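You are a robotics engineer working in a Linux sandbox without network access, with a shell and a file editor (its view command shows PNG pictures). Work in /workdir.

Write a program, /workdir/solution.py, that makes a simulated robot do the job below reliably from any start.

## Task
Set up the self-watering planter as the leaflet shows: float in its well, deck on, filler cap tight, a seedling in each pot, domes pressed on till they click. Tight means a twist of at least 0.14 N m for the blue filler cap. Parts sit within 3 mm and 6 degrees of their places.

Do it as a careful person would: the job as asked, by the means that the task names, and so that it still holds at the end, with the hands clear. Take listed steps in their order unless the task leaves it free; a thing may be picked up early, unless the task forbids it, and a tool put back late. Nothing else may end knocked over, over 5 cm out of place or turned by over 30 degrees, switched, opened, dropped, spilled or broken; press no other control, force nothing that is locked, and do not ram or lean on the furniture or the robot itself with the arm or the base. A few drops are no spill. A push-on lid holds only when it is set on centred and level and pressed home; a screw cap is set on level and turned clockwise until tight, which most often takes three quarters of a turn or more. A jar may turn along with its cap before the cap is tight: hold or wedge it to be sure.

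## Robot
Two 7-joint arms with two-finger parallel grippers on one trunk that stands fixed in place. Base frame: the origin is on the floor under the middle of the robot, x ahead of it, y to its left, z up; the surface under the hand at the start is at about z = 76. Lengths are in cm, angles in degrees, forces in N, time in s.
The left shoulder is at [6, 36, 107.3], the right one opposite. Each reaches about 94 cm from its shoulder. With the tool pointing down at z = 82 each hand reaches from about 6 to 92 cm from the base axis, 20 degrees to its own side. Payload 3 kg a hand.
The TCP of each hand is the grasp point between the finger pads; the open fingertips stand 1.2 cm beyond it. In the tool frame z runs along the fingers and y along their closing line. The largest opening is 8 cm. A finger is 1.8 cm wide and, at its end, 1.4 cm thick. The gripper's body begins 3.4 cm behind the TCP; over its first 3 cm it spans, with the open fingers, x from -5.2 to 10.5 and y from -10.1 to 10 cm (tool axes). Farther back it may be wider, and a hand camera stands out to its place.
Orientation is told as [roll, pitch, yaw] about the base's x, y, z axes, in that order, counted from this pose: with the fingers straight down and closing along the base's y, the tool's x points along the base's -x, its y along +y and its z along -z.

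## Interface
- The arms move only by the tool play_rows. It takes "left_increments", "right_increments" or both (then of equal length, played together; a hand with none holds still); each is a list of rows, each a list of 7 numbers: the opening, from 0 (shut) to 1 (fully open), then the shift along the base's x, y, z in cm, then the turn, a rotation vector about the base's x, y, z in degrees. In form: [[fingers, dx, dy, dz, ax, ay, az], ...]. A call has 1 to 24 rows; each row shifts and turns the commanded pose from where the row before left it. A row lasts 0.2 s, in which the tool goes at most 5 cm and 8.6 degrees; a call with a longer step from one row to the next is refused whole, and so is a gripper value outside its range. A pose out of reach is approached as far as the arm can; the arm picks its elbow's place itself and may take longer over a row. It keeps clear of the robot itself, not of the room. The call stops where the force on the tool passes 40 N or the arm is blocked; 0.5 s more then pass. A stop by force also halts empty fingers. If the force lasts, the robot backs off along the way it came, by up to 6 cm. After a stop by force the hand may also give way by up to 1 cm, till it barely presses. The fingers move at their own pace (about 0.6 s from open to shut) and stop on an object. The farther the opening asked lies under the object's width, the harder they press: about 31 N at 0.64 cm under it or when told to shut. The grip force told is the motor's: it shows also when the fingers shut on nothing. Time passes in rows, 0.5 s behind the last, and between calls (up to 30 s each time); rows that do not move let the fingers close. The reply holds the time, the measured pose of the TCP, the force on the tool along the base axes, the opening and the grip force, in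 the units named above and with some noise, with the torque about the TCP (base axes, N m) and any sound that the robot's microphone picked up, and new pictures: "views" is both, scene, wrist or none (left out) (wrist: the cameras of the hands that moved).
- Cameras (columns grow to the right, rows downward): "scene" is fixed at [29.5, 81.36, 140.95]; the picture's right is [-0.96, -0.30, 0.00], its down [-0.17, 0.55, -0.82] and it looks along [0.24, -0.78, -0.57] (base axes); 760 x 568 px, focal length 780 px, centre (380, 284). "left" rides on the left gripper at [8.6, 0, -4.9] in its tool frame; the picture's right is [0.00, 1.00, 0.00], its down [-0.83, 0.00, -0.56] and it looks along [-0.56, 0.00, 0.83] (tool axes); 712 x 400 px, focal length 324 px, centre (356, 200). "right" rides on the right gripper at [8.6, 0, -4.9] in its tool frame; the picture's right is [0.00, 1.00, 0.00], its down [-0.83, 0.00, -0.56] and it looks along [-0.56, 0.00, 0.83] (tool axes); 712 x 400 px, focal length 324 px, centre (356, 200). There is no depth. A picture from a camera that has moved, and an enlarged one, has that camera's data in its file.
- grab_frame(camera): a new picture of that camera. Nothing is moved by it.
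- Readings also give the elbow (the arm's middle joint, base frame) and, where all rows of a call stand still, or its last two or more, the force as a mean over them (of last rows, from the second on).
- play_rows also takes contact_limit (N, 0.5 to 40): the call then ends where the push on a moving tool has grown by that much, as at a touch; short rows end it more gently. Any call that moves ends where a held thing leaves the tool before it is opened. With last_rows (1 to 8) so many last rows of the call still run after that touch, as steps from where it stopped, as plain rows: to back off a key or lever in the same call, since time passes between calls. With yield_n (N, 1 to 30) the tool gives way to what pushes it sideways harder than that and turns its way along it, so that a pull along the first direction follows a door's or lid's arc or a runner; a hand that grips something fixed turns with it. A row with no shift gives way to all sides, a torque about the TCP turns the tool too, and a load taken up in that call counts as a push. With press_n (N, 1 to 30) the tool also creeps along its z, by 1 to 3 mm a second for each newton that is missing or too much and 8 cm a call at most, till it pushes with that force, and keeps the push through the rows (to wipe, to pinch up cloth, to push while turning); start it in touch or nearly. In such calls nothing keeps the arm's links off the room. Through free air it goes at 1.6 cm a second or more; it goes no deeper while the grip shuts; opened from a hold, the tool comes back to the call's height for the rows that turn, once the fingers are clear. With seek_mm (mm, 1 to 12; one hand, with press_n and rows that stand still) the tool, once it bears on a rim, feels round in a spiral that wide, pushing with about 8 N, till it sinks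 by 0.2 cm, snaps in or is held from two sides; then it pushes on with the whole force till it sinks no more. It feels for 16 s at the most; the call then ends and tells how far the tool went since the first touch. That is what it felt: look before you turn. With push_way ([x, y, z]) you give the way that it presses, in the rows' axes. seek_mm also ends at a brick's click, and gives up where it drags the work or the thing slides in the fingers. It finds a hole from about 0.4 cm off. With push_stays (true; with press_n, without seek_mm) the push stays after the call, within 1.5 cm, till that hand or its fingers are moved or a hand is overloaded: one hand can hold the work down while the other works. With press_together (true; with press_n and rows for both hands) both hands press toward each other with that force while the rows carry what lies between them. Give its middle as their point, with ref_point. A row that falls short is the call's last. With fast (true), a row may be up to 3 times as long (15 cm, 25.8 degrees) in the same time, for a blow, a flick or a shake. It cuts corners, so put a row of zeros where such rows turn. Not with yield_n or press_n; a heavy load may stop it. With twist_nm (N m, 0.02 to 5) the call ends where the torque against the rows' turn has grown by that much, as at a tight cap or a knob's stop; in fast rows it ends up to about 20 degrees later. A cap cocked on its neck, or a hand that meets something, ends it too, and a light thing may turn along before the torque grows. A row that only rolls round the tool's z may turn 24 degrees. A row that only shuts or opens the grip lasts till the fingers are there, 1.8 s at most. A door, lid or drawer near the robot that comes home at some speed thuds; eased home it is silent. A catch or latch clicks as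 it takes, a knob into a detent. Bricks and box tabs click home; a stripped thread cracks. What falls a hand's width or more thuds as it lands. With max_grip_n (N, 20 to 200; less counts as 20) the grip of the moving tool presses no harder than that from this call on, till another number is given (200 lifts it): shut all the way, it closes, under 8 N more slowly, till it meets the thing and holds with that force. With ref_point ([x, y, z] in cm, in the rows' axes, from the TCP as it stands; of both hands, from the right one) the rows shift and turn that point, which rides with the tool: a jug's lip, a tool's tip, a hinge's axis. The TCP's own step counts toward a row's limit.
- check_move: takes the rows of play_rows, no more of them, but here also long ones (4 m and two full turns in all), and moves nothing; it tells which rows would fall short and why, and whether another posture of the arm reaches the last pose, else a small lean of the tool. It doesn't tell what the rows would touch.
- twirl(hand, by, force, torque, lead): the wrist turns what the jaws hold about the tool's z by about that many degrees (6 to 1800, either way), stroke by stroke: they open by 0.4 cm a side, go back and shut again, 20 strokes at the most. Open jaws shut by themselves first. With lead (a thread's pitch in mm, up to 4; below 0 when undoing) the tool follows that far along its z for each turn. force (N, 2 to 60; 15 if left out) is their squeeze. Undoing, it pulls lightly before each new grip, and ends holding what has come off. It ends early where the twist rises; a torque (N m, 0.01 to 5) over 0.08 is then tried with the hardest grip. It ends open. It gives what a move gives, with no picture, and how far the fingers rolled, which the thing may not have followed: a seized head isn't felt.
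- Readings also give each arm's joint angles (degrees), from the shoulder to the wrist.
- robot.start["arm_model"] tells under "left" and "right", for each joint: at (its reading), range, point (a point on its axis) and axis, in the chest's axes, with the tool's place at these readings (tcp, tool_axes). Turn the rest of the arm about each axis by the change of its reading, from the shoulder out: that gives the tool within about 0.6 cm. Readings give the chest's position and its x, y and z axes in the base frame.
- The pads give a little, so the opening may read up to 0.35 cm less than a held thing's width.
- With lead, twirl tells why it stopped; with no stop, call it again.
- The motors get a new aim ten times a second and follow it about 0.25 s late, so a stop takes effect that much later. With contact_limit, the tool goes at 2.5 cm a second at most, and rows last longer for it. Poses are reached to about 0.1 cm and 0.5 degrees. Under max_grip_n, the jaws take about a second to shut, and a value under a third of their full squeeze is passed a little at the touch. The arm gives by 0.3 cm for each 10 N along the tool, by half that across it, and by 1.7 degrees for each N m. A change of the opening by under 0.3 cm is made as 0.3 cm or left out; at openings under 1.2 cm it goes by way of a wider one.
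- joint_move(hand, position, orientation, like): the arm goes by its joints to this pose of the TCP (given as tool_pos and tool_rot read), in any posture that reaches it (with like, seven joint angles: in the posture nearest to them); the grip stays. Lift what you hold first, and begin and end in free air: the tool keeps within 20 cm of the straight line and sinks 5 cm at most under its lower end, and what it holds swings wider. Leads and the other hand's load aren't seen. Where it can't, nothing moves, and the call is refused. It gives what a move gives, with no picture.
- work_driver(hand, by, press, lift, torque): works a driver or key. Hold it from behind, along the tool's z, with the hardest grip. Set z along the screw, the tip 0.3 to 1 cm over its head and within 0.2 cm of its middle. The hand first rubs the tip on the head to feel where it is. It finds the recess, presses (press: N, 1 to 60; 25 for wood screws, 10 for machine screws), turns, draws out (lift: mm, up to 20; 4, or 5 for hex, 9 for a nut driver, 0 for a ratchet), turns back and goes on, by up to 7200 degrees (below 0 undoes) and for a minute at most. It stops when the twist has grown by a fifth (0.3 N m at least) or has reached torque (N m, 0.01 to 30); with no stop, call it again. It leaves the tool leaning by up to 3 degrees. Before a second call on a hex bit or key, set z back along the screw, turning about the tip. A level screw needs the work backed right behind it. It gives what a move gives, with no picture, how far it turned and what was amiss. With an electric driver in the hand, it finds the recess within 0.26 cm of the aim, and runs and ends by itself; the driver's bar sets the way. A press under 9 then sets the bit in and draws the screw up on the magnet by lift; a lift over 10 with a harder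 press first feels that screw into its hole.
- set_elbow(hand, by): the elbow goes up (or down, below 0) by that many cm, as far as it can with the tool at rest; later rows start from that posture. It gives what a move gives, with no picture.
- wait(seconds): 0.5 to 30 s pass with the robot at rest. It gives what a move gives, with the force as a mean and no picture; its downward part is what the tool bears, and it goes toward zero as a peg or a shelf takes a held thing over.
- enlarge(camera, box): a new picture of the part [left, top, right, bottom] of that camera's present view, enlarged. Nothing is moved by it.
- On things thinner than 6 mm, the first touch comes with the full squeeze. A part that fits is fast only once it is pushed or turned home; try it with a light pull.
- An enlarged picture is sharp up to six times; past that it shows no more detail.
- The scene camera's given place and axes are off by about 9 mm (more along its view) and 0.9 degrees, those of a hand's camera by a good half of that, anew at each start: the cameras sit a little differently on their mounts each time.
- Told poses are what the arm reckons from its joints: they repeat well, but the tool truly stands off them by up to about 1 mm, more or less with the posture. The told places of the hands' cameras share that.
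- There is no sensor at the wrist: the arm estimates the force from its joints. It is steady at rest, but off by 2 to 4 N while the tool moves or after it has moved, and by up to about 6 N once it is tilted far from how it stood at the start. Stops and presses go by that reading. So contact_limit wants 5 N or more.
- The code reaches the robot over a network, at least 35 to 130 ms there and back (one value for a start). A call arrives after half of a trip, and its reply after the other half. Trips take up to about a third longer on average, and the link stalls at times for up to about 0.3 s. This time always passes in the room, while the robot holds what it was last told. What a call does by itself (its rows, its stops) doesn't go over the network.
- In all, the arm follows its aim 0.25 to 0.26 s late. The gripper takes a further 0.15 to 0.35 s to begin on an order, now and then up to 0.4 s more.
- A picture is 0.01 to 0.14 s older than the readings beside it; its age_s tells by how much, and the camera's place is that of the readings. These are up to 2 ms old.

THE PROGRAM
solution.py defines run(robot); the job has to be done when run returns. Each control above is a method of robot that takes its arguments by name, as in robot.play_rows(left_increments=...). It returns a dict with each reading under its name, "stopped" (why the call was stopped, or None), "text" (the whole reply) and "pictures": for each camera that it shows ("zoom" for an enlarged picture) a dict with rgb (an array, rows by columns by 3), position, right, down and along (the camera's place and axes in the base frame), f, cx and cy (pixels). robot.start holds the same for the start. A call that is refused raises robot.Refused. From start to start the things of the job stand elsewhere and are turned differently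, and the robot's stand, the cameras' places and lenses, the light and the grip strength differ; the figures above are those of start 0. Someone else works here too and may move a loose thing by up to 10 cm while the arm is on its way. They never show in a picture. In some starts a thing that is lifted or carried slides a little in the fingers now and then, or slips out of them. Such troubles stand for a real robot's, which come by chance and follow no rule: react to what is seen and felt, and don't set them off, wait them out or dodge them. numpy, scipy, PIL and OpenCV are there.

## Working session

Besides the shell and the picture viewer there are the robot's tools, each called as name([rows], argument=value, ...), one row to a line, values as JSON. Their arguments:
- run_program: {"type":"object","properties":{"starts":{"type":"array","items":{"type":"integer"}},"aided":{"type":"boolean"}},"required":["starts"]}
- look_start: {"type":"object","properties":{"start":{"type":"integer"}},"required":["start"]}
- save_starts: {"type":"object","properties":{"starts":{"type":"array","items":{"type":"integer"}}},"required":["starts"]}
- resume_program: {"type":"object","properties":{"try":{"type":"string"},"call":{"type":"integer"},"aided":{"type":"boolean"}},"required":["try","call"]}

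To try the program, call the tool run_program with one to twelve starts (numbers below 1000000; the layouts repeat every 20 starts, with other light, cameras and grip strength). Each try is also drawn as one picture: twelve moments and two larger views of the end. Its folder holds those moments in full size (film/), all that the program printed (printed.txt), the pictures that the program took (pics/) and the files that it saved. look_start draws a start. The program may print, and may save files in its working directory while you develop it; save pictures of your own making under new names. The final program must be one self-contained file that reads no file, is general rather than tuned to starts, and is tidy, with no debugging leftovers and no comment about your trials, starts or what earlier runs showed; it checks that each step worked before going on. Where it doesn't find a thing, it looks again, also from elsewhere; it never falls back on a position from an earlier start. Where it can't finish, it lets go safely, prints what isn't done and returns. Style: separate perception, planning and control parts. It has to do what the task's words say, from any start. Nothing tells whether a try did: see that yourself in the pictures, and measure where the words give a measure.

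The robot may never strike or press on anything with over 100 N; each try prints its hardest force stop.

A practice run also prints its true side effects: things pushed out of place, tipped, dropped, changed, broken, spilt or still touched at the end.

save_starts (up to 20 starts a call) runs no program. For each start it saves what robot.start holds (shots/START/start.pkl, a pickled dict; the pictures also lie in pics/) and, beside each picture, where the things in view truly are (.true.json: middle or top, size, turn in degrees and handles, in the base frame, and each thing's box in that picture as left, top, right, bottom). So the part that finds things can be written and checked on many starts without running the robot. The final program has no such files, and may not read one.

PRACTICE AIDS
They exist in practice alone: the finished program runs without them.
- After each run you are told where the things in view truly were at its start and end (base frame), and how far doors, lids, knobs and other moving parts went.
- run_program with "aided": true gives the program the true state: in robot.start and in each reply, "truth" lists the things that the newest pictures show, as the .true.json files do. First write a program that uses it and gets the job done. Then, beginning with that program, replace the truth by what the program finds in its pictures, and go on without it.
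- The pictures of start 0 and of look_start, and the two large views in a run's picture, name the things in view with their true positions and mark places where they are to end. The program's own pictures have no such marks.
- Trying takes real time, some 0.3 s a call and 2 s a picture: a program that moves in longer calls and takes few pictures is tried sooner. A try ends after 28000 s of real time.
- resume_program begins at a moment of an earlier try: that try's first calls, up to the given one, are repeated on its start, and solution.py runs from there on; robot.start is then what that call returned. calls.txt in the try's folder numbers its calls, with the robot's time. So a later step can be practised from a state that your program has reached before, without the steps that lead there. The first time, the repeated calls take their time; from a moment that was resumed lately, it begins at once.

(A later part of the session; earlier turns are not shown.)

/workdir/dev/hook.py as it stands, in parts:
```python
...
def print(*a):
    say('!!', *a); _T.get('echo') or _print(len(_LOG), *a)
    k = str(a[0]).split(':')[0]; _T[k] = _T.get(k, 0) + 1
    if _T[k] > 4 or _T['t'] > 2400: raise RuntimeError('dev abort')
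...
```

run_program(starts=[0,3,7,8,10,11,18,2], aided=true)

```text
start 0: the program ran to its end; ended at 1173 s after 723 calls; force stops 0; side effects: none; picture: runs/037_start0/film.png
truly, at the start (base frame, cm): white planter trough middle [51.3, 5.0, 80.0], turned -90.0 degrees; cork float middle [71.0, -14.3, 78.8], turned -167.0 degrees; green planter deck middle [62.3, 5.0, 79.3], turned -90.0 degrees; small clay pot middle [48.1, 32.7, 79.1], turned -141.0 degrees; basil seedling plug middle [48.1, 22.5, 80.4], turned -80.0 degrees; small clay pot middle [55.4, 33.2, 79.1], turned -166.0 degrees; basil seedling plug middle [56.5, 24.0, 80.4], turned -90.0 degrees; small clay pot middle [63.7, 31.2, 79.1], turned -90.0 degrees; basil seedling plug middle [62.3, 25.2, 80.4], turned 123.0 degrees; clear dome middle [49.3, -21.2, 79.4], turned -90.0 degrees; clear dome middle [63.6, -13.0, 79.4], turned 180.0 degrees; clear dome middle [56.2, -14.0, 79.4], turned 150.0 degrees; blue filler cap middle [70.7, -23.1, 76.7], turned -70.0 degrees; coffee pot middle [57.0, -36.3, 80.5], turned 90.0 degrees; potting work board middle [56.5, 5.0, 77.1], turned -90.0 degrees; planter leaflet middle [76.4, 25.6, 89.3], turned -90.0 degrees
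truly, at the end (base frame, cm): white planter trough middle [51.2, 5.0, 80.0], turned -90.0 degrees; green planter deck middle [51.2, 5.0, 83.4], turned -90.0 degrees; small clay pot middle [51.1, 13.8, 81.9], turned -125.0 degrees; basil seedling plug middle [51.1, 7.5, 83.6], turned -80.0 degrees; small clay pot middle [51.1, 7.5, 81.9], turned -139.0 degrees; basil seedling plug middle [66.1, 20.0, 78.7], turned 23.0 degrees; small clay pot middle [51.1, 1.0, 81.9], turned -60.0 degrees; basil seedling plug middle [51.0, 13.8, 83.6], turned 124.0 degrees; clear dome middle [49.3, -21.2, 79.4], turned -90.0 degrees; clear dome middle [38.6, -13.0, 78.3], turned 59.0 degrees; clear dome middle [56.2, -14.0, 79.4], turned 150.0 degrees; blue filler cap middle [51.1, -5.4, 84.1], turned -101.0 degrees; planter leaflet middle [76.4, 25.6, 89.3], turned -90.0 degrees; potting work board middle [56.5, 5.0, 77.1], turned -90.0 degrees; music box lid middle [56.8, -73.0, 84.0], turned to -0.0 degrees (shut 0.0, open 100.0); coffee pot middle [57.0, -36.3, 80.5], turned 90.0 degrees
truly, parts that move: lighter trigger slides from 0 (shut) to 3 (open) mm: -0 at the start, -0 to -0 on the way, -0 at the end; music box lid turns from 0 (shut) to 100 (open) degrees: -0 at the start, -0 to -0 on the way, -0 at the end; soda stand head slides from 0 (shut) to 150 (open) mm: 0 at the start, 0 to 0 on the way, 0 at the end; coffee mill crank turns from 0 (shut) to 360 (open) degrees: 0 at the start, 0 to 0 on the way, 0 at the end; soda siphon stand gas button slides from 0 (shut) to 6 (open) mm: -0 at the start, -0 to -0 on the way, -0 at the end
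121 To put the float in its well: the float was dropped on purpose.
297 To put the deck on: the deck was dropped on purpose.
437 To put pot 2 in: the pot was dropped on purpose.
531 To put seedling 1 in: the seedling was dropped on purpose.
626 To put seedling 3 in: no seedling can be grasped.
648 To put seedling 3 in: no seedling can be grasped.
670 To put seedling 3 in: no seedling can be grasped.
692 To put seedling 3 in: no seedling can be grasped.
723 To put seedling 3 in: no seedling can be grasped.
dev abort
calls 723 pictures 187 sim 1173 real 1626 cpu 160

start 3: the program ran to its end; ended at 364 s after 240 calls; force stops 0; side effects: none; picture: runs/037_start3/film.png
truly, at the start (base frame, cm): white planter trough middle [56.1, -10.3, 80.0], turned -90.0 degrees; cork float middle [74.8, -14.1, 78.8], turned 162.0 degrees; green planter deck middle [67.1, -10.2, 79.3], turned -90.0 degrees; small clay pot middle [53.2, 18.3, 79.1], turned -19.0 degrees; basil seedling plug middle [54.0, 8.7, 80.4], turned -90.0 degrees; small clay pot middle [61.1, 16.0, 79.1], turned -90.0 degrees; basil seedling plug middle [61.2, 8.8, 80.4], turned -90.0 degrees; small clay pot middle [68.3, 16.0, 79.1], turned -90.0 degrees; basil seedling plug middle [68.4, 8.8, 80.4], turned -90.0 degrees; clear dome middle [56.1, -32.5, 79.4], turned -23.0 degrees; clear dome middle [64.6, -31.8, 79.4], turned -121.0 degrees; clear dome middle [73.9, -33.8, 78.9], turned -160.0 degrees; blue filler cap middle [73.8, -22.3, 76.7], turned 101.0 degrees; planter leaflet middle [81.4, 10.6, 89.3], turned -90.0 degrees; potting work board middle [61.3, -10.2, 77.1], turned -90.0 degrees; coffee pot middle [62.0, -51.3, 80.5], turned 90.0 degrees
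truly, at the end (base frame, cm): white planter trough middle [56.1, -10.3, 80.0], turned -90.0 degrees; cork float middle [56.1, -20.7, 80.7], turned 146.0 degrees; green planter deck middle [65.8, -9.2, 77.9], turned -86.0 degrees; small clay pot middle [53.2, 18.3, 79.1], turned -19.0 degrees; basil seedling plug middle [54.0, 8.7, 80.4], turned -90.0 degrees; small clay pot middle [61.1, 16.0, 79.1], turned -90.0 degrees; basil seedling plug middle [61.2, 8.8, 80.4], turned -90.0 degrees; small clay pot middle [68.3, 16.0, 79.1], turned -90.0 degrees; basil seedling plug middle [68.4, 8.8, 80.4], turned -90.0 degrees; clear dome middle [56.1, -32.5, 79.4], turned -23.0 degrees; clear dome middle [64.6, -31.8, 79.4], turned -121.0 degrees; clear dome middle [73.9, -33.8, 78.9], turned -160.0 degrees; blue filler cap middle [73.8, -22.3, 76.7], turned 101.0 degrees; potting work board middle [61.3, -10.2, 77.1], turned -90.0 degrees; soda siphon stand middle [91.3, -18.0, 98.0], turned -90.0 degrees; planter leaflet middle [81.4, 10.6, 89.3], turned -90.0 degrees
truly, parts that move: lighter trigger slides from 0 (shut) to 3 (open) mm: -0 at the start, -0 to -0 on the way, -0 at the end; soda stand head slides from 0 (shut) to 150 (open) mm: 0 at the start, 0 to 0 on the way, 0 at the end; coffee mill crank turns from 0 (shut) to 360 (open) degrees: 0 at the start, 0 to 0 on the way, 0 at the end
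121 To put the float in its well: the float was dropped on purpose.
187 To put the deck on: the deck was dropped on purpose.
201 To put the deck on: no deck can be grasped.
214 To put the deck on: no deck can be grasped.
227 To put the deck on: no deck can be grasped.
240 To put the deck on: no deck can be grasped.
dev abort
calls 240 pictures 73 sim 364 real 447 cpu 65

start 7: the program ran to its end; ended at 1194 s after 751 calls; force stops 0; side effects: none; picture: runs/037_start7/film.png
truly, at the start (base frame, cm): white planter trough middle [51.3, 10.0, 80.0], turned -90.0 degrees; cork float middle [53.8, -9.8, 79.9], turned 79.0 degrees; green planter deck middle [62.3, 10.0, 79.3], turned -90.0 degrees; small clay pot middle [46.7, 37.8, 79.1], turned 87.0 degrees; basil seedling plug middle [49.3, 29.0, 80.4], turned -90.0 degrees; small clay pot middle [56.5, 36.2, 79.1], turned -90.0 degrees; basil seedling plug middle [56.5, 29.0, 80.4], turned -90.0 degrees; small clay pot middle [63.7, 36.2, 79.1], turned -90.0 degrees; basil seedling plug middle [63.7, 29.0, 80.4], turned -90.0 degrees; clear dome middle [47.2, -21.8, 78.9], turned 78.0 degrees; clear dome middle [61.0, -14.5, 79.4], turned -62.0 degrees; clear dome middle [69.8, -17.4, 78.3], turned 169.0 degrees; blue filler cap middle [68.6, -7.1, 76.7], turned 160.0 degrees; coffee pot middle [57.0, -31.3, 80.5], turned 90.0 degrees; planter leaflet middle [76.4, 30.6, 89.3], turned -90.0 degrees; potting work board middle [56.5, 10.0, 77.1], turned -90.0 degrees
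truly, at the end (base frame, cm): white planter trough middle [51.3, 10.0, 80.0], turned -90.0 degrees; green planter deck middle [51.3, 9.9, 83.4], turned -90.0 degrees; small clay pot middle [51.3, 5.9, 81.9], turned -19.0 degrees; basil seedling plug middle [51.3, 18.7, 83.6], turned -75.0 degrees; small clay pot middle [51.3, 18.7, 81.9], turned -60.0 degrees; basil seedling plug middle [51.3, 12.4, 83.6], turned -75.0 degrees; small clay pot middle [51.3, 12.3, 81.9], turned -46.0 degrees; basil seedling plug middle [51.2, 5.8, 83.6], turned -91.0 degrees; clear dome middle [51.3, 18.7, 86.3], turned 56.0 degrees; clear dome middle [51.3, 12.3, 86.3], turned -46.0 degrees; clear dome middle [51.3, 5.9, 86.3], turned -57.0 degrees; blue filler cap middle [51.2, -0.5, 84.1], turned 159.0 degrees; music box lid middle [56.8, -68.0, 84.0], turned to -0.0 degrees (shut 0.0, open 100.0); music box middle [57.0, -68.0, 79.7], turned -90.0 degrees; music box crank middle [58.0, -70.7, 80.0], turned to 0.0 degrees (shut 0.0, open 360.0); candle snuffer middle [57.7, 71.3, 78.2], turned -92.0 degrees
truly, parts that move: music box lid turns from 0 (shut) to 100 (open) degrees: -0 at the start, -0 to -0 on the way, -0 at the end; soda stand head slides from 0 (shut) to 150 (open) mm: 0 at the start, 0 to 0 on the way, 0 at the end; coffee mill crank turns from 0 (shut) to 360 (open) degrees: 0 at the start, 0 to 0 on the way, 0 at the end; soda siphon stand gas button slides from 0 (shut) to 6 (open) mm: -0 at the start, -0 to -0 on the way, -0 at the end; music box crank turns from 0 (shut) to 360 (open) degrees: 0 at the start, 0 to 0 on the way, 0 at the end
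148 To put the deck on: the deck was dropped on purpose.
211 To screw the filler cap tight: the filler cap was dropped on purpose.
310 To put pot 1 in: the pot was dropped on purpose.
462 To put seedling 1 in: the seedling was dropped on purpose.
656 To press dome 3 on: the dome was dropped on purpose.
751 The planter is set up.
calls 751 pictures 176 sim 1194 real 1703 cpu 119

start 8: the program ran to its end; ended at 1046 s after 692 calls; force stops 0; side effects: none; picture: runs/037_start8/film.png
truly, at the start (base frame, cm): white planter trough middle [61.3, 10.0, 80.0], turned -90.0 degrees; cork float middle [81.1, -8.5, 78.8], turned 33.0 degrees; green planter deck middle [72.3, 10.0, 79.3], turned -90.0 degrees; small clay pot middle [54.8, 40.7, 78.0], turned 60.0 degrees; basil seedling plug middle [58.6, 26.7, 80.4], turned 96.0 degrees; small clay pot middle [63.0, 37.8, 79.1], turned 115.0 degrees; basil seedling plug middle [66.5, 29.0, 80.4], turned -90.0 degrees; small clay pot middle [73.7, 36.2, 79.1], turned -90.0 degrees; basil seedling plug middle [73.7, 29.0, 80.4], turned -90.0 degrees; clear dome middle [59.3, -16.2, 79.4], turned -90.0 degrees; clear dome middle [66.5, -16.2, 79.4], turned -90.0 degrees; clear dome middle [81.4, -14.9, 78.3], turned -58.0 degrees; blue filler cap middle [68.9, -6.5, 77.8], turned 54.0 degrees; coffee pot middle [67.0, -31.3, 80.5], turned 90.0 degrees; potting work board middle [66.5, 10.0, 77.1], turned -90.0 degrees; soda bottle middle [92.0, -11.0, 85.7], turned 90.0 degrees
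truly, at the end (base frame, cm): white planter trough middle [61.3, 10.0, 80.0], turned -90.0 degrees; green planter deck middle [61.3, 10.0, 83.4], turned -90.0 degrees; small clay pot middle [61.2, 18.8, 81.9], turned 59.0 degrees; basil seedling plug middle [61.3, 5.9, 83.6], turned 111.0 degrees; small clay pot middle [61.2, 12.4, 81.9], turned 132.0 degrees; basil seedling plug middle [61.1, 12.4, 83.6], turned -105.0 degrees; small clay pot middle [61.3, 5.9, 81.9], turned -45.0 degrees; basil seedling plug middle [61.2, 18.7, 83.6], turned -93.0 degrees; clear dome middle [61.2, 18.8, 86.3], turned -29.0 degrees; clear dome middle [61.2, 12.4, 86.3], turned 1.0 degrees; clear dome middle [61.3, 5.9, 86.3], turned -14.0 degrees; blue filler cap middle [61.3, -0.4, 84.1], turned 116.0 degrees; music box lid middle [66.8, -68.0, 84.0], turned to -0.0 degrees (shut 0.0, open 100.0)
truly, parts that move: music box lid turns from 0 (shut) to 100 (open) degrees: -0 at the start, -0 to -0 on the way, -0 at the end; soda stand head slides from 0 (shut) to 150 (open) mm: 0 at the start, 0 to 0 on the way, 0 at the end; coffee mill crank turns from 0 (shut) to 360 (open) degrees: 0 at the start, 0 to 0 on the way, 0 at the end; lighter trigger slides from 0 (shut) to 3 (open) mm: -0 at the start, -0 to -0 on the way, -0 at the end
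121 To put the float in its well: the float was dropped on purpose.
189 To put the deck on: the deck was dropped on purpose.
331 To put pot 2 in: the pot was dropped on purpose.
423 To put seedling 1 in: the seedling was dropped on purpose.
543 To press dome 1 on: the dome was dropped on purpose.
692 The planter is set up.
calls 692 pictures 166 sim 1046 real 1464 cpu 100

start 10: the program ran to its end; ended at 1416 s after 929 calls; force stops 0; side effects: none; picture: runs/037_start10/film.png
truly, at the start (base frame, cm): white planter trough middle [66.3, -10.0, 80.0], turned -90.0 degrees; cork float middle [74.1, -39.5, 79.9], turned 2.0 degrees; green planter deck middle [77.3, -10.0, 79.3], turned -90.0 degrees; small clay pot middle [62.7, 18.4, 79.1], turned -127.0 degrees; basil seedling plug middle [62.8, 11.8, 80.4], turned -93.0 degrees; small clay pot middle [71.5, 16.2, 79.1], turned -90.0 degrees; basil seedling plug middle [73.4, 8.5, 80.4], turned -50.0 degrees; small clay pot middle [77.7, 19.1, 79.1], turned 12.0 degrees; basil seedling plug middle [78.7, 9.0, 80.4], turned -90.0 degrees; clear dome middle [65.3, -34.7, 79.4], turned 92.0 degrees; clear dome middle [86.9, -25.2, 78.3], turned -81.0 degrees; clear dome middle [74.2, -32.9, 79.4], turned 159.0 degrees; blue filler cap middle [67.0, -28.8, 77.8], turned -90.0 degrees; planter leaflet middle [91.4, 10.6, 89.3], turned -90.0 degrees; candle snuffer middle [72.7, 51.3, 78.2], turned -92.0 degrees; lighter trigger middle [66.6, 55.5, 78.8], slid to -0.0 (shut 0.0, open 0.3)
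truly, at the end (base frame, cm): white planter trough middle [66.4, -10.0, 80.0], turned -90.0 degrees; green planter deck middle [66.3, -10.0, 83.4], turned -90.0 degrees; small clay pot middle [66.2, -7.6, 81.9], turned -111.0 degrees; basil seedling plug middle [66.2, -7.6, 83.6], turned -78.0 degrees; small clay pot middle [66.3, -1.3, 81.9], turned -75.0 degrees; basil seedling plug middle [66.2, -1.3, 83.6], turned -81.0 degrees; small clay pot middle [66.3, -14.0, 81.9], turned 171.0 degrees; basil seedling plug middle [66.2, -14.0, 83.6], turned -89.0 degrees; clear dome middle [66.3, -14.0, 86.3], turned -160.0 degrees; clear dome middle [66.2, -7.6, 86.3], turned -52.0 degrees; clear dome middle [66.3, -1.3, 86.3], turned -140.0 degrees; blue filler cap middle [66.2, -20.4, 84.1], turned 169.0 degrees; candle lighter middle [66.3, 54.1, 77.2], turned -100.0 degrees
truly, parts that move: lighter trigger slides from 0 (shut) to 3 (open) mm: -0 at the start, -0 to -0 on the way, -0 at the end; soda stand head slides from 0 (shut) to 150 (open) mm: 0 at the start, 0 to 0 on the way, 0 at the end; soda siphon stand gas button slides from 0 (shut) to 6 (open) mm: -0 at the start, -0 to -0 on the way, -0 at the end; coffee mill crank turns from 0 (shut) to 360 (open) degrees: 0 at the start, 0 to 0 on the way, 0 at the end
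121 To put the float in its well: the float was dropped on purpose.
265 To screw the filler cap tight: the filler cap was dropped on purpose.
411 To put pot 3 in: the pot was dropped on purpose.
637 To put seedling 3 in: the seedling was dropped on purpose.
705 To press dome 1 on: the dome was dropped on purpose.
861 To press dome 3 on: the dome is no longer as it was seen.
929 The planter is set up.
calls 929 pictures 223 sim 1416 real 1874 cpu 140

start 11: the program ran to its end; ended at 1280 s after 801 calls; force stops 0; side effects: none; picture: runs/037_start11/film.png
truly, at the start (base frame, cm): white planter trough middle [61.3, -5.0, 80.0], turned -90.0 degrees; cork float middle [75.0, -24.3, 79.9], turned -109.0 degrees; green planter deck middle [72.3, -5.0, 79.3], turned -90.0 degrees; small clay pot middle [58.0, 23.2, 79.1], turned 127.0 degrees; basil seedling plug middle [51.3, 13.7, 77.6], turned -110.0 degrees; small clay pot middle [66.8, 23.8, 79.1], turned 65.0 degrees; basil seedling plug middle [63.2, 12.8, 80.4], turned 64.0 degrees; small clay pot middle [73.7, 21.2, 79.1], turned -90.0 degrees; basil seedling plug middle [73.7, 14.0, 80.4], turned -90.0 degrees; clear dome middle [57.7, -35.7, 79.0], turned -93.0 degrees; clear dome middle [64.9, -25.2, 79.4], turned 88.0 degrees; clear dome middle [80.9, -28.6, 78.3], turned -67.0 degrees; blue filler cap middle [82.0, -22.2, 76.7], turned -84.0 degrees; potting work board middle [66.5, -5.0, 77.1], turned -90.0 degrees; coffee pot middle [67.0, -46.3, 80.5], turned 90.0 degrees; planter leaflet middle [86.4, 15.6, 89.3], turned -90.0 degrees
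truly, at the end (base frame, cm): white planter trough middle [61.4, -5.0, 80.0], turned -90.0 degrees; green planter deck middle [61.3, -4.9, 83.4], turned -90.0 degrees; small clay pot middle [61.3, -8.9, 81.9], turned 61.0 degrees; basil seedling plug middle [61.3, -8.9, 83.6], turned -60.0 degrees; small clay pot middle [61.2, 3.9, 81.9], turned 94.0 degrees; basil seedling plug middle [61.2, -2.5, 83.6], turned -82.0 degrees; small clay pot middle [61.3, -2.5, 81.9], turned -44.0 degrees; basil seedling plug middle [61.1, 3.8, 83.6], turned -90.0 degrees; clear dome middle [61.3, -2.5, 86.3], turned -124.0 degrees; clear dome middle [61.2, 3.9, 86.3], turned 42.0 degrees; clear dome middle [61.3, -8.9, 86.3], turned -5.0 degrees; blue filler cap middle [61.3, -15.3, 84.1], turned -53.0 degrees; lighter trigger middle [61.5, 60.6, 78.8], slid to -0.0 (shut 0.0, open 0.3); candle lighter middle [61.3, 59.1, 77.2], turned -100.0 degrees; coffee pot middle [67.0, -46.3, 80.5], turned 90.0 degrees; candle snuffer middle [67.7, 56.3, 78.2], turned -92.0 degrees
truly, parts that move: lighter trigger slides from 0 (shut) to 3 (open) mm: -0 at the start, -0 to -0 on the way, -0 at the end; soda siphon stand gas button slides from 0 (shut) to 6 (open) mm: -0 at the start, -0 to -0 on the way, -0 at the end; soda stand head slides from 0 (shut) to 150 (open) mm: 0 at the start, 0 to 0 on the way, 0 at the end; coffee mill crank turns from 0 (shut) to 360 (open) degrees: 0 at the start, 0 to 0 on the way, 0 at the end
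121 To put the float in its well: the float was dropped on purpose.
189 To put the deck on: the deck was dropped on purpose.
306 To put pot 1 in: the pot was dropped on purpose.
344 To put pot 1 in: the pot slipped out of the fingers.
513 To put seedling 2 in: the seedling was dropped on purpose.
733 To press dome 3 on: the dome was dropped on purpose.
801 The planter is set up.
calls 801 pictures 191 sim 1280 real 1788 cpu 132

start 18: the program ran to its end; ended at 739 s after 491 calls; force stops 0; side effects: none; picture: runs/037_start18/film.png
truly, at the start (base frame, cm): white planter trough middle [66.3, 0.0, 80.0], turned -90.0 degrees; cork float middle [83.2, -31.1, 78.8], turned 111.0 degrees; green planter deck middle [77.3, 0.0, 79.3], turned -90.0 degrees; small clay pot middle [63.8, 29.6, 79.1], turned -168.0 degrees; basil seedling plug middle [56.9, 21.9, 77.6], turned -89.0 degrees; small clay pot middle [72.8, 25.9, 79.1], turned -91.0 degrees; basil seedling plug middle [71.5, 19.0, 80.4], turned -90.0 degrees; small clay pot middle [78.7, 26.2, 79.1], turned -90.0 degrees; basil seedling plug middle [78.7, 19.0, 80.4], turned -90.0 degrees; clear dome middle [65.1, -21.0, 79.4], turned -5.0 degrees; clear dome middle [74.0, -19.7, 79.4], turned 94.0 degrees; clear dome middle [83.3, -23.9, 79.0], turned -148.0 degrees; blue filler cap middle [86.0, -17.8, 76.7], turned 176.0 degrees; coffee pot middle [72.0, -41.3, 80.5], turned 90.0 degrees; potting work board middle [71.5, 0.0, 77.1], turned -90.0 degrees; planter leaflet middle [91.4, 20.6, 89.3], turned -90.0 degrees
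truly, at the end (base frame, cm): white planter trough middle [66.3, 0.0, 80.0], turned -90.0 degrees; cork float middle [83.2, -31.1, 78.8], turned 111.0 degrees; green planter deck middle [77.3, 0.0, 79.3], turned -90.0 degrees; small clay pot middle [63.8, 29.6, 79.1], turned -168.0 degrees; basil seedling plug middle [56.9, 21.9, 77.6], turned -89.0 degrees; small clay pot middle [72.8, 25.9, 79.1], turned -91.0 degrees; basil seedling plug middle [71.5, 19.0, 80.4], turned -90.0 degrees; small clay pot middle [78.7, 26.2, 79.1], turned -90.0 degrees; basil seedling plug middle [78.7, 19.0, 80.4], turned -90.0 degrees; clear dome middle [65.1, -21.0, 79.4], turned -5.0 degrees; clear dome middle [74.0, -19.7, 79.4], turned 94.0 degrees; clear dome middle [83.3, -23.9, 79.0], turned -148.0 degrees; blue filler cap middle [86.0, -17.8, 76.7], turned 176.0 degrees; candle snuffer middle [72.7, 61.3, 78.2], turned -92.0 degrees; lighter trigger middle [66.5, 65.6, 78.8], slid to -0.0 (shut 0.0, open 0.3); table candle middle [86.0, 58.0, 80.2], turned 90.0 degrees
truly, parts that move: lighter trigger slides from 0 (shut) to 3 (open) mm: -0 at the start, -0 to -0 on the way, -0 at the end; soda siphon stand gas button slides from 0 (shut) to 6 (open) mm: -0 at the start, -0 to -0 on the way, -0 at the end; soda stand head slides from 0 (shut) to 150 (open) mm: 0 at the start, 0 to 0 on the way, 0 at the end; coffee mill crank turns from 0 (shut) to 360 (open) degrees: 0 at the start, 0 to 0 on the way, 0 at the end; music box lid turns from 0 (shut) to 100 (open) degrees: -0 at the start, -0 to -0 on the way, -0 at the end
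177 To stand the trough firmly: a seedling is not to be found.
255 To stand the trough firmly: a seedling is not to be found.
334 To stand the trough firmly: a seedling is not to be found.
412 To stand the trough firmly: a seedling is not to be found.
491 To stand the trough firmly: a seedling is not to be found.
dev abort
calls 491 pictures 156 sim 739 real 889 cpu 198

start 2: the program ran to its end; ended at 1366 s after 852 calls; force stops 0; side effects: none; picture: runs/037_start2/film.png
truly, at the start (base frame, cm): white planter trough middle [66.3, 0.0, 80.0], turned -90.0 degrees; cork float middle [72.1, -26.2, 79.9], turned 17.0 degrees; green planter deck middle [77.3, 0.0, 79.3], turned -90.0 degrees; small clay pot middle [58.3, 29.3, 78.0], turned -90.0 degrees; basil seedling plug middle [63.3, 21.3, 80.4], turned -100.0 degrees; small clay pot middle [69.0, 32.7, 78.0], turned -34.0 degrees; basil seedling plug middle [71.8, 17.7, 80.4], turned 101.0 degrees; small clay pot middle [78.7, 26.2, 79.1], turned -90.0 degrees; basil seedling plug middle [78.7, 19.0, 80.4], turned -90.0 degrees; clear dome middle [61.9, -24.2, 79.4], turned 2.0 degrees; clear dome middle [84.2, -19.2, 78.3], turned -140.0 degrees; clear dome middle [87.2, -7.7, 78.3], turned 97.0 degrees; blue filler cap middle [69.1, -17.0, 77.8], turned 162.0 degrees; coffee pot middle [72.0, -41.3, 80.5], turned 90.0 degrees; planter leaflet middle [91.4, 20.6, 89.3], turned -90.0 degrees; potting work board middle [71.5, 0.0, 77.1], turned -90.0 degrees
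truly, at the end (base frame, cm): white planter trough middle [66.2, 0.0, 80.0], turned -90.0 degrees; green planter deck middle [66.2, 0.0, 83.4], turned -90.0 degrees; small clay pot middle [66.2, 2.4, 81.9], turned 50.0 degrees; basil seedling plug middle [66.2, 2.4, 83.6], turned -86.0 degrees; small clay pot middle [66.3, 8.8, 81.9], turned 152.0 degrees; basil seedling plug middle [66.2, 8.8, 83.6], turned 103.0 degrees; small clay pot middle [66.2, -3.9, 81.9], turned 130.0 degrees; basil seedling plug middle [66.2, -3.8, 83.6], turned -103.0 degrees; clear dome middle [66.3, 8.8, 86.3], turned 16.0 degrees; clear dome middle [66.2, 2.4, 86.3], turned -97.0 degrees; clear dome middle [66.2, -3.9, 86.3], turned -9.0 degrees; blue filler cap middle [66.2, -10.4, 84.1], turned 83.0 degrees; lighter trigger middle [66.5, 65.6, 78.8], slid to -0.0 (shut 0.0, open 0.3)
truly, parts that move: lighter trigger slides from 0 (shut) to 3 (open) mm: -0 at the start, -0 to -0 on the way, -0 at the end; soda siphon stand gas button slides from 0 (shut) to 6 (open) mm: -0 at the start, -0 to -0 on the way, -0 at the end; soda stand head slides from 0 (shut) to 150 (open) mm: 0 at the start, 0 to 0 on the way, 0 at the end; coffee mill crank turns from 0 (shut) to 360 (open) degrees: 0 at the start, 0 to 0 on the way, 0 at the end
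147 To put the deck on: the deck was dropped on purpose.
208 To screw the filler cap tight: the filler cap was dropped on purpose.
312 To put pot 1 in: the pot was dropped on purpose.
614 To put seedling 3 in: the seedling was dropped on purpose.
755 To press dome 3 on: the dome was dropped on purpose.
852 The planter is set up.
calls 852 pictures 196 sim 1366 real 1852 cpu 132
```

```bash
cd /workdir; head -30 runs/037_start18/trace.txt | cut -c1-260; grep -h "parts seedling" runs/0[23]*_start{18,38,58,78}/trace.txt 2>/dev/null | awk '$2<=104' | cut -c1-200
```

```text
    0 0 faults ['drop/pot/0/0.5/0', 'drop/seedling/0/0.5/0', 'drop/dome/1/0.2/0', 'drop/deck/0/0.35/0', 'drop/float/0/0.5/0']
    0 0 == find the parts
  113 102   large [('work board', [71.7, -0.0, 76.4], 0.7, -90, 1), ('deck', [77.3, 0.1, 79.4], 0.67, -90, 0), ('trough', [66.3, 0.1, 80.0], 0.77, -90, 0), ('leaflet', [70.9, 6.5, 89.2], 0.46, -90, 0)]
  113 102   parts pot [([63.8, 29.7, 79.0], 0.84, 0), ([78.7, 26.2, 79.0], 0.74, 0), ([72.8, 25.9, 79.0], 0.69, 0)] doubt
  113 102   parts seedling [([56.9, 21.9, 77.6], 0.55, 84)] doubt
  113 102   parts filler cap [([86.1, -17.7, 76.7], 0.85, 0)] doubt
  113 102   parts float [([83.2, -31.0, 78.8], 0.76, 0)] doubt
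  113 102   parts dome [([65.1, -21.0, 79.4], 0.85, 0), ([74.0, -19.6, 79.4], 0.8, 0), ([83.3, -23.9, 79.0], 0.75, 17)] doubt
  113 102 == stand the trough firmly
  153 111   parts seedling [] doubt
  168 120   parts seedling [] doubt
  182 129   planter ['0.68', '0.76']  err[0.05 0.07 0.01] tilt 0.0/0 yaw0.1
  182 129   parts seedling [] doubt
  197 138   parts seedling [] doubt
  214 149   planter ['0.63', '0.64', '0.52', '0.59', '0.53', '0.57', '0.65', '0.57', '0.58', '0.64', '0.57']  err[0.16 0.06 0.  ] tilt 0.0/0 yaw0.1
  214 149   parts seedling [] doubt
  229 158   parts seedling [([59.4, 22.9, 78.0], 0.28, 74)] doubt
  243 168   parts seedling [] doubt
  255 177   parts seedling [] doubt
  255 177 !! To stand the trough firmly: a seedling is not to be found.
  263 180   unwound left [-12. -40. -17. 152. -12.  67. -21.]
  273 189   parts seedling [] doubt
  288 198   parts seedling [] doubt
  302 207   planter ['0.67', '0.77']  err[0.06 0.07 0.01] tilt 0.0/0 yaw0.0
  302 207   parts seedling [] doubt
  316 216   parts seedling [] doubt
  332 227   planter ['0.65', '0.65', '0.73']  err[0.09 0.04 0.01] tilt 0.0/0 yaw0.1
  332 227   parts seedling [] doubt
  347 236   parts seedling [([59.4, 22.8, 78.1], 0.29, 74)] doubt
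  360 246   parts seedling [] doubt
  110 102   parts seedling [([78.7, 19.1, 80.3], 0.81, 0), ([71.5, 19.0, 80.3], 0.8, 0), ([56.8, 21.9, 77.6], 0.54, 84)] doubt 0
  113 102   parts seedling [([56.9, 21.9, 77.6], 0.55, 84)] doubt
  112 102   parts seedling [([78.7, 19.0, 80.3], 0.73, 0), ([71.5, 18.9, 80.3], 0.71, 0), ([56.8, 21.8, 77.6], 0.54, 84)] doubt 0
  120 102   parts seedling [([78.8, 19.0, 80.3], 0.76, 0), ([71.5, 19.0, 80.3], 0.73, 0), ([56.9, 21.8, 77.6], 0.56, 84)] doubt 1
```

```bash
cd /workdir && sed -n '/^class Leaflet/,/^class /p' src/10_parts.py; sed -n '/^class Board/,/^class /p' src/10_parts.py; python - <<'E'
import glob,re,numpy as np
rows=[]
for f in sorted(glob.glob('runs/0[23]*/trace.txt')):
    for l in open(f):
        if ' large ' in l:
            L=eval(l[l.index('['):]);d={x[0]:x for x in L};b=d['work board'];lf=d.get('leaflet')
            rows.append((f[5:-10],lf and np.round(np.array(lf[1])-b[1],1).tolist()[:2],lf and lf[2],lf and lf[3],b[2],d['deck'][2],d['trough'][2]));break
print(len(rows))
for r in rows:
    if not r[1] or abs(r[1][0]-19.9)>.8 or abs(r[1][1]-20.6)>1.5 or r[2]<.45: print(r)
for k in (2,4,5,6): print(np.percentile([r[k] or 0 for r in rows],[0,5,25,50,75,100]))
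E
python dev/pic.py 037_start18 4 9 33 40 >/dev/null
```

```text
class Leaflet(Shape):
    """A sheet that leans back on a prop: its foot along x at -y, its top edge at RIDGE_Y."""

    HALF, HEIGHT, RIDGE_Y = (21.0, 9.65), 26.5, 5.4

    def __init__(self):
        (x, y), top = self.HALF, self.HEIGHT
        super().__init__("leaflet", (-x, -y, 0), (x, y, top))
        corners = [(x, -y, 0), (-x, -y, 0), (-x, self.RIDGE_Y, top), (x, self.RIDGE_Y, top)]
        self.edges = joined(line(corners[i - 1], corners[i], 1.0) for i in range(4))
        face = grid(span(19, 3.8), np.linspace(0.04, 0.8, 8))
        around = np.vstack([grid((-23, 23), np.linspace(0.04, 0.8, 8)), grid(span(19, 2.4), (-0.08,))])
        self.patches = [(colour, np.c_[at[:, 0], (y + self.RIDGE_Y) * at[:, 1] - y, top * at[:, 1]])
                        for colour, at in (("white", face), ("not white", around))]

    def distance(self, points):
        y = self.HALF[1]
        face = (points + y * EY) @ unit([0, -self.HEIGHT, y + self.RIDGE_Y])
        return np.maximum(face, super().distance(points))


TROUGH, DECK, STAND, BOARD, LEAFLET = Trough(), Deck(), Stand(), Board(), Leaflet()

FLOAT = Turned("float",
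               profile=[(0, 0), (0.85, 0), (0.85, 2.25), (0.19, 2.25), (0.19, 4.67), (0.4, 4.67), (0.4, 5.6), (0, 5.6)],
               solid=[(0, 0.15), (0.85, 0.15), (0.85, 2.25), (0.19, 2.25), (0.19, 4.7), (0.39, 4.7), (0.39, 5.53),
                      (0, 5.53)],
               rims=[(0.85, 0.15), (0.85, 2.25), (0.39, 4.69), (0.39, 5.53)],
               walls=[((0.85, 0), (0.85, 2.25)), ((0.19, 2.25), (0.19, 4.67)), ((0.4, 4.67), (0.4, 5.6))],
               patches=[("red", [(0.1, 4.8), (0.1, 5.3), (0.01, 4.0)])])
CAP = Cap("filler cap",
          profile=[(0, 1.25), (1.35, 1.25), (1.35, 0), (1.65, 0), (1.65, 1.5), (0, 1.5)],
          solid=[(0, 0.03), (1.6, 0.03), (1.6, 1.3), (1.45, 1.48), (0, 1.48)],
          rims=[(1.62, 0.02), (1.28, 0.02)],
          walls=[((1.65, 0.1), (1.65, 1.2))],
          patches=[("blue", [(0.4, 1.5), (1.2, 1.5)])])
POT = Turned("pot",
             profile=[(0, 0), (1.64, 0), (2.08, 3), (2.35, 3), (2.35, 4), (1.83, 4), (1.42, 0.4), (0, 0.4)],
             rims=[(1.64, 0), (2.35, 3), (2.35, 4), (1.83, 4)],
             walls=[((1.64, 0), (2.08, 3)), ((2.35, 3), (2.35, 4))],
             patches=[("clay", [(2.1, 4), (2.1, 3.3), (1.6, 1.8), (1.3, 0.5)])])
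PLUG = Turned("seedling",
              profile=[(0, 0), (1.3, 0), (1.65, 3.5), (1.65, 4.5), (1.3, 5.5), (1.3, 6.6), (0, 6.6)],
              solid=[(0, 0), (1.3, 0), (1.65, 3.5), (1.65, 4.5), (0.1, 4.5), (0.1, 5.8), (1, 5.9), (1, 6.4), (0, 6.4)],
              rims=[(1.3, 0.14), (1.65, 4.49)],
              walls=[((1.3, 0), (1.65, 3.5)), ((1.65, 3.5), (1.65, 4.5))],
              patches=[("soil", [(0.9, 0.5), (1.1, 2.0), (1.2, 3.5)]), ("leaf", [(0.3, 6.1)])])
DOME = Turned("dome",
              profile=[(2.15, 0), (2.41, 0), (2.41, 0.5), (2.34, 3.0), (1.7, 3.9), (0.5, 4.45), (0.5, 4.7), (0, 4.7),
                       (0, 4.3), (1.6, 3.8), (2.15, 2.9)],
              solid=[(2.15, 0), (2.41, 0), (2.41, 0.5), (2.15, 0.5)],
              rims=[(2.14, 0), (2.42, 0), (2.42, 0.5), (2.14, 0.5), (0.5, 4.62)],
              walls=[((2.35, 1.2), (2.35, 2.9))],
              patches=[("white line", [(2.25, 0.25)]), ("white line", [(0.1, 4.6)])])


class Thing:
class Board(Shape):
    HALF, THICKNESS, RIM = (30.0, 10.0), 1.1, 0.22

    def __init__(self):
        (x, y), top = self.HALF, self.THICKNESS
        super().__init__("work board", (-x, -y, 0), (x, y, top))
        self.edges = rectangle(x - self.RIM, y - self.RIM, top)
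        inside, around = rectangle(x - 1.2, y - 1.2, top, 3.0)[0], rectangle(x + 1.2, y + 1.2, top, 3.0)[0]
        self.patches = [("grey blue", inside), ("not wood", inside), ("not grey blue", around)]


class Leaflet(Shape):
105
('037_start18', [-0.8, 6.5], 0.46, -90, 0.7, 0.67, 0.77)
[0.46 0.66 0.7  0.72 0.74 0.79]
[0.61 0.63 0.65 0.67 0.69 0.77]
[0.44  0.472 0.56  0.64  0.69  0.89 ]
[0.59  0.732 0.77  0.79  0.81  0.85 ]
```

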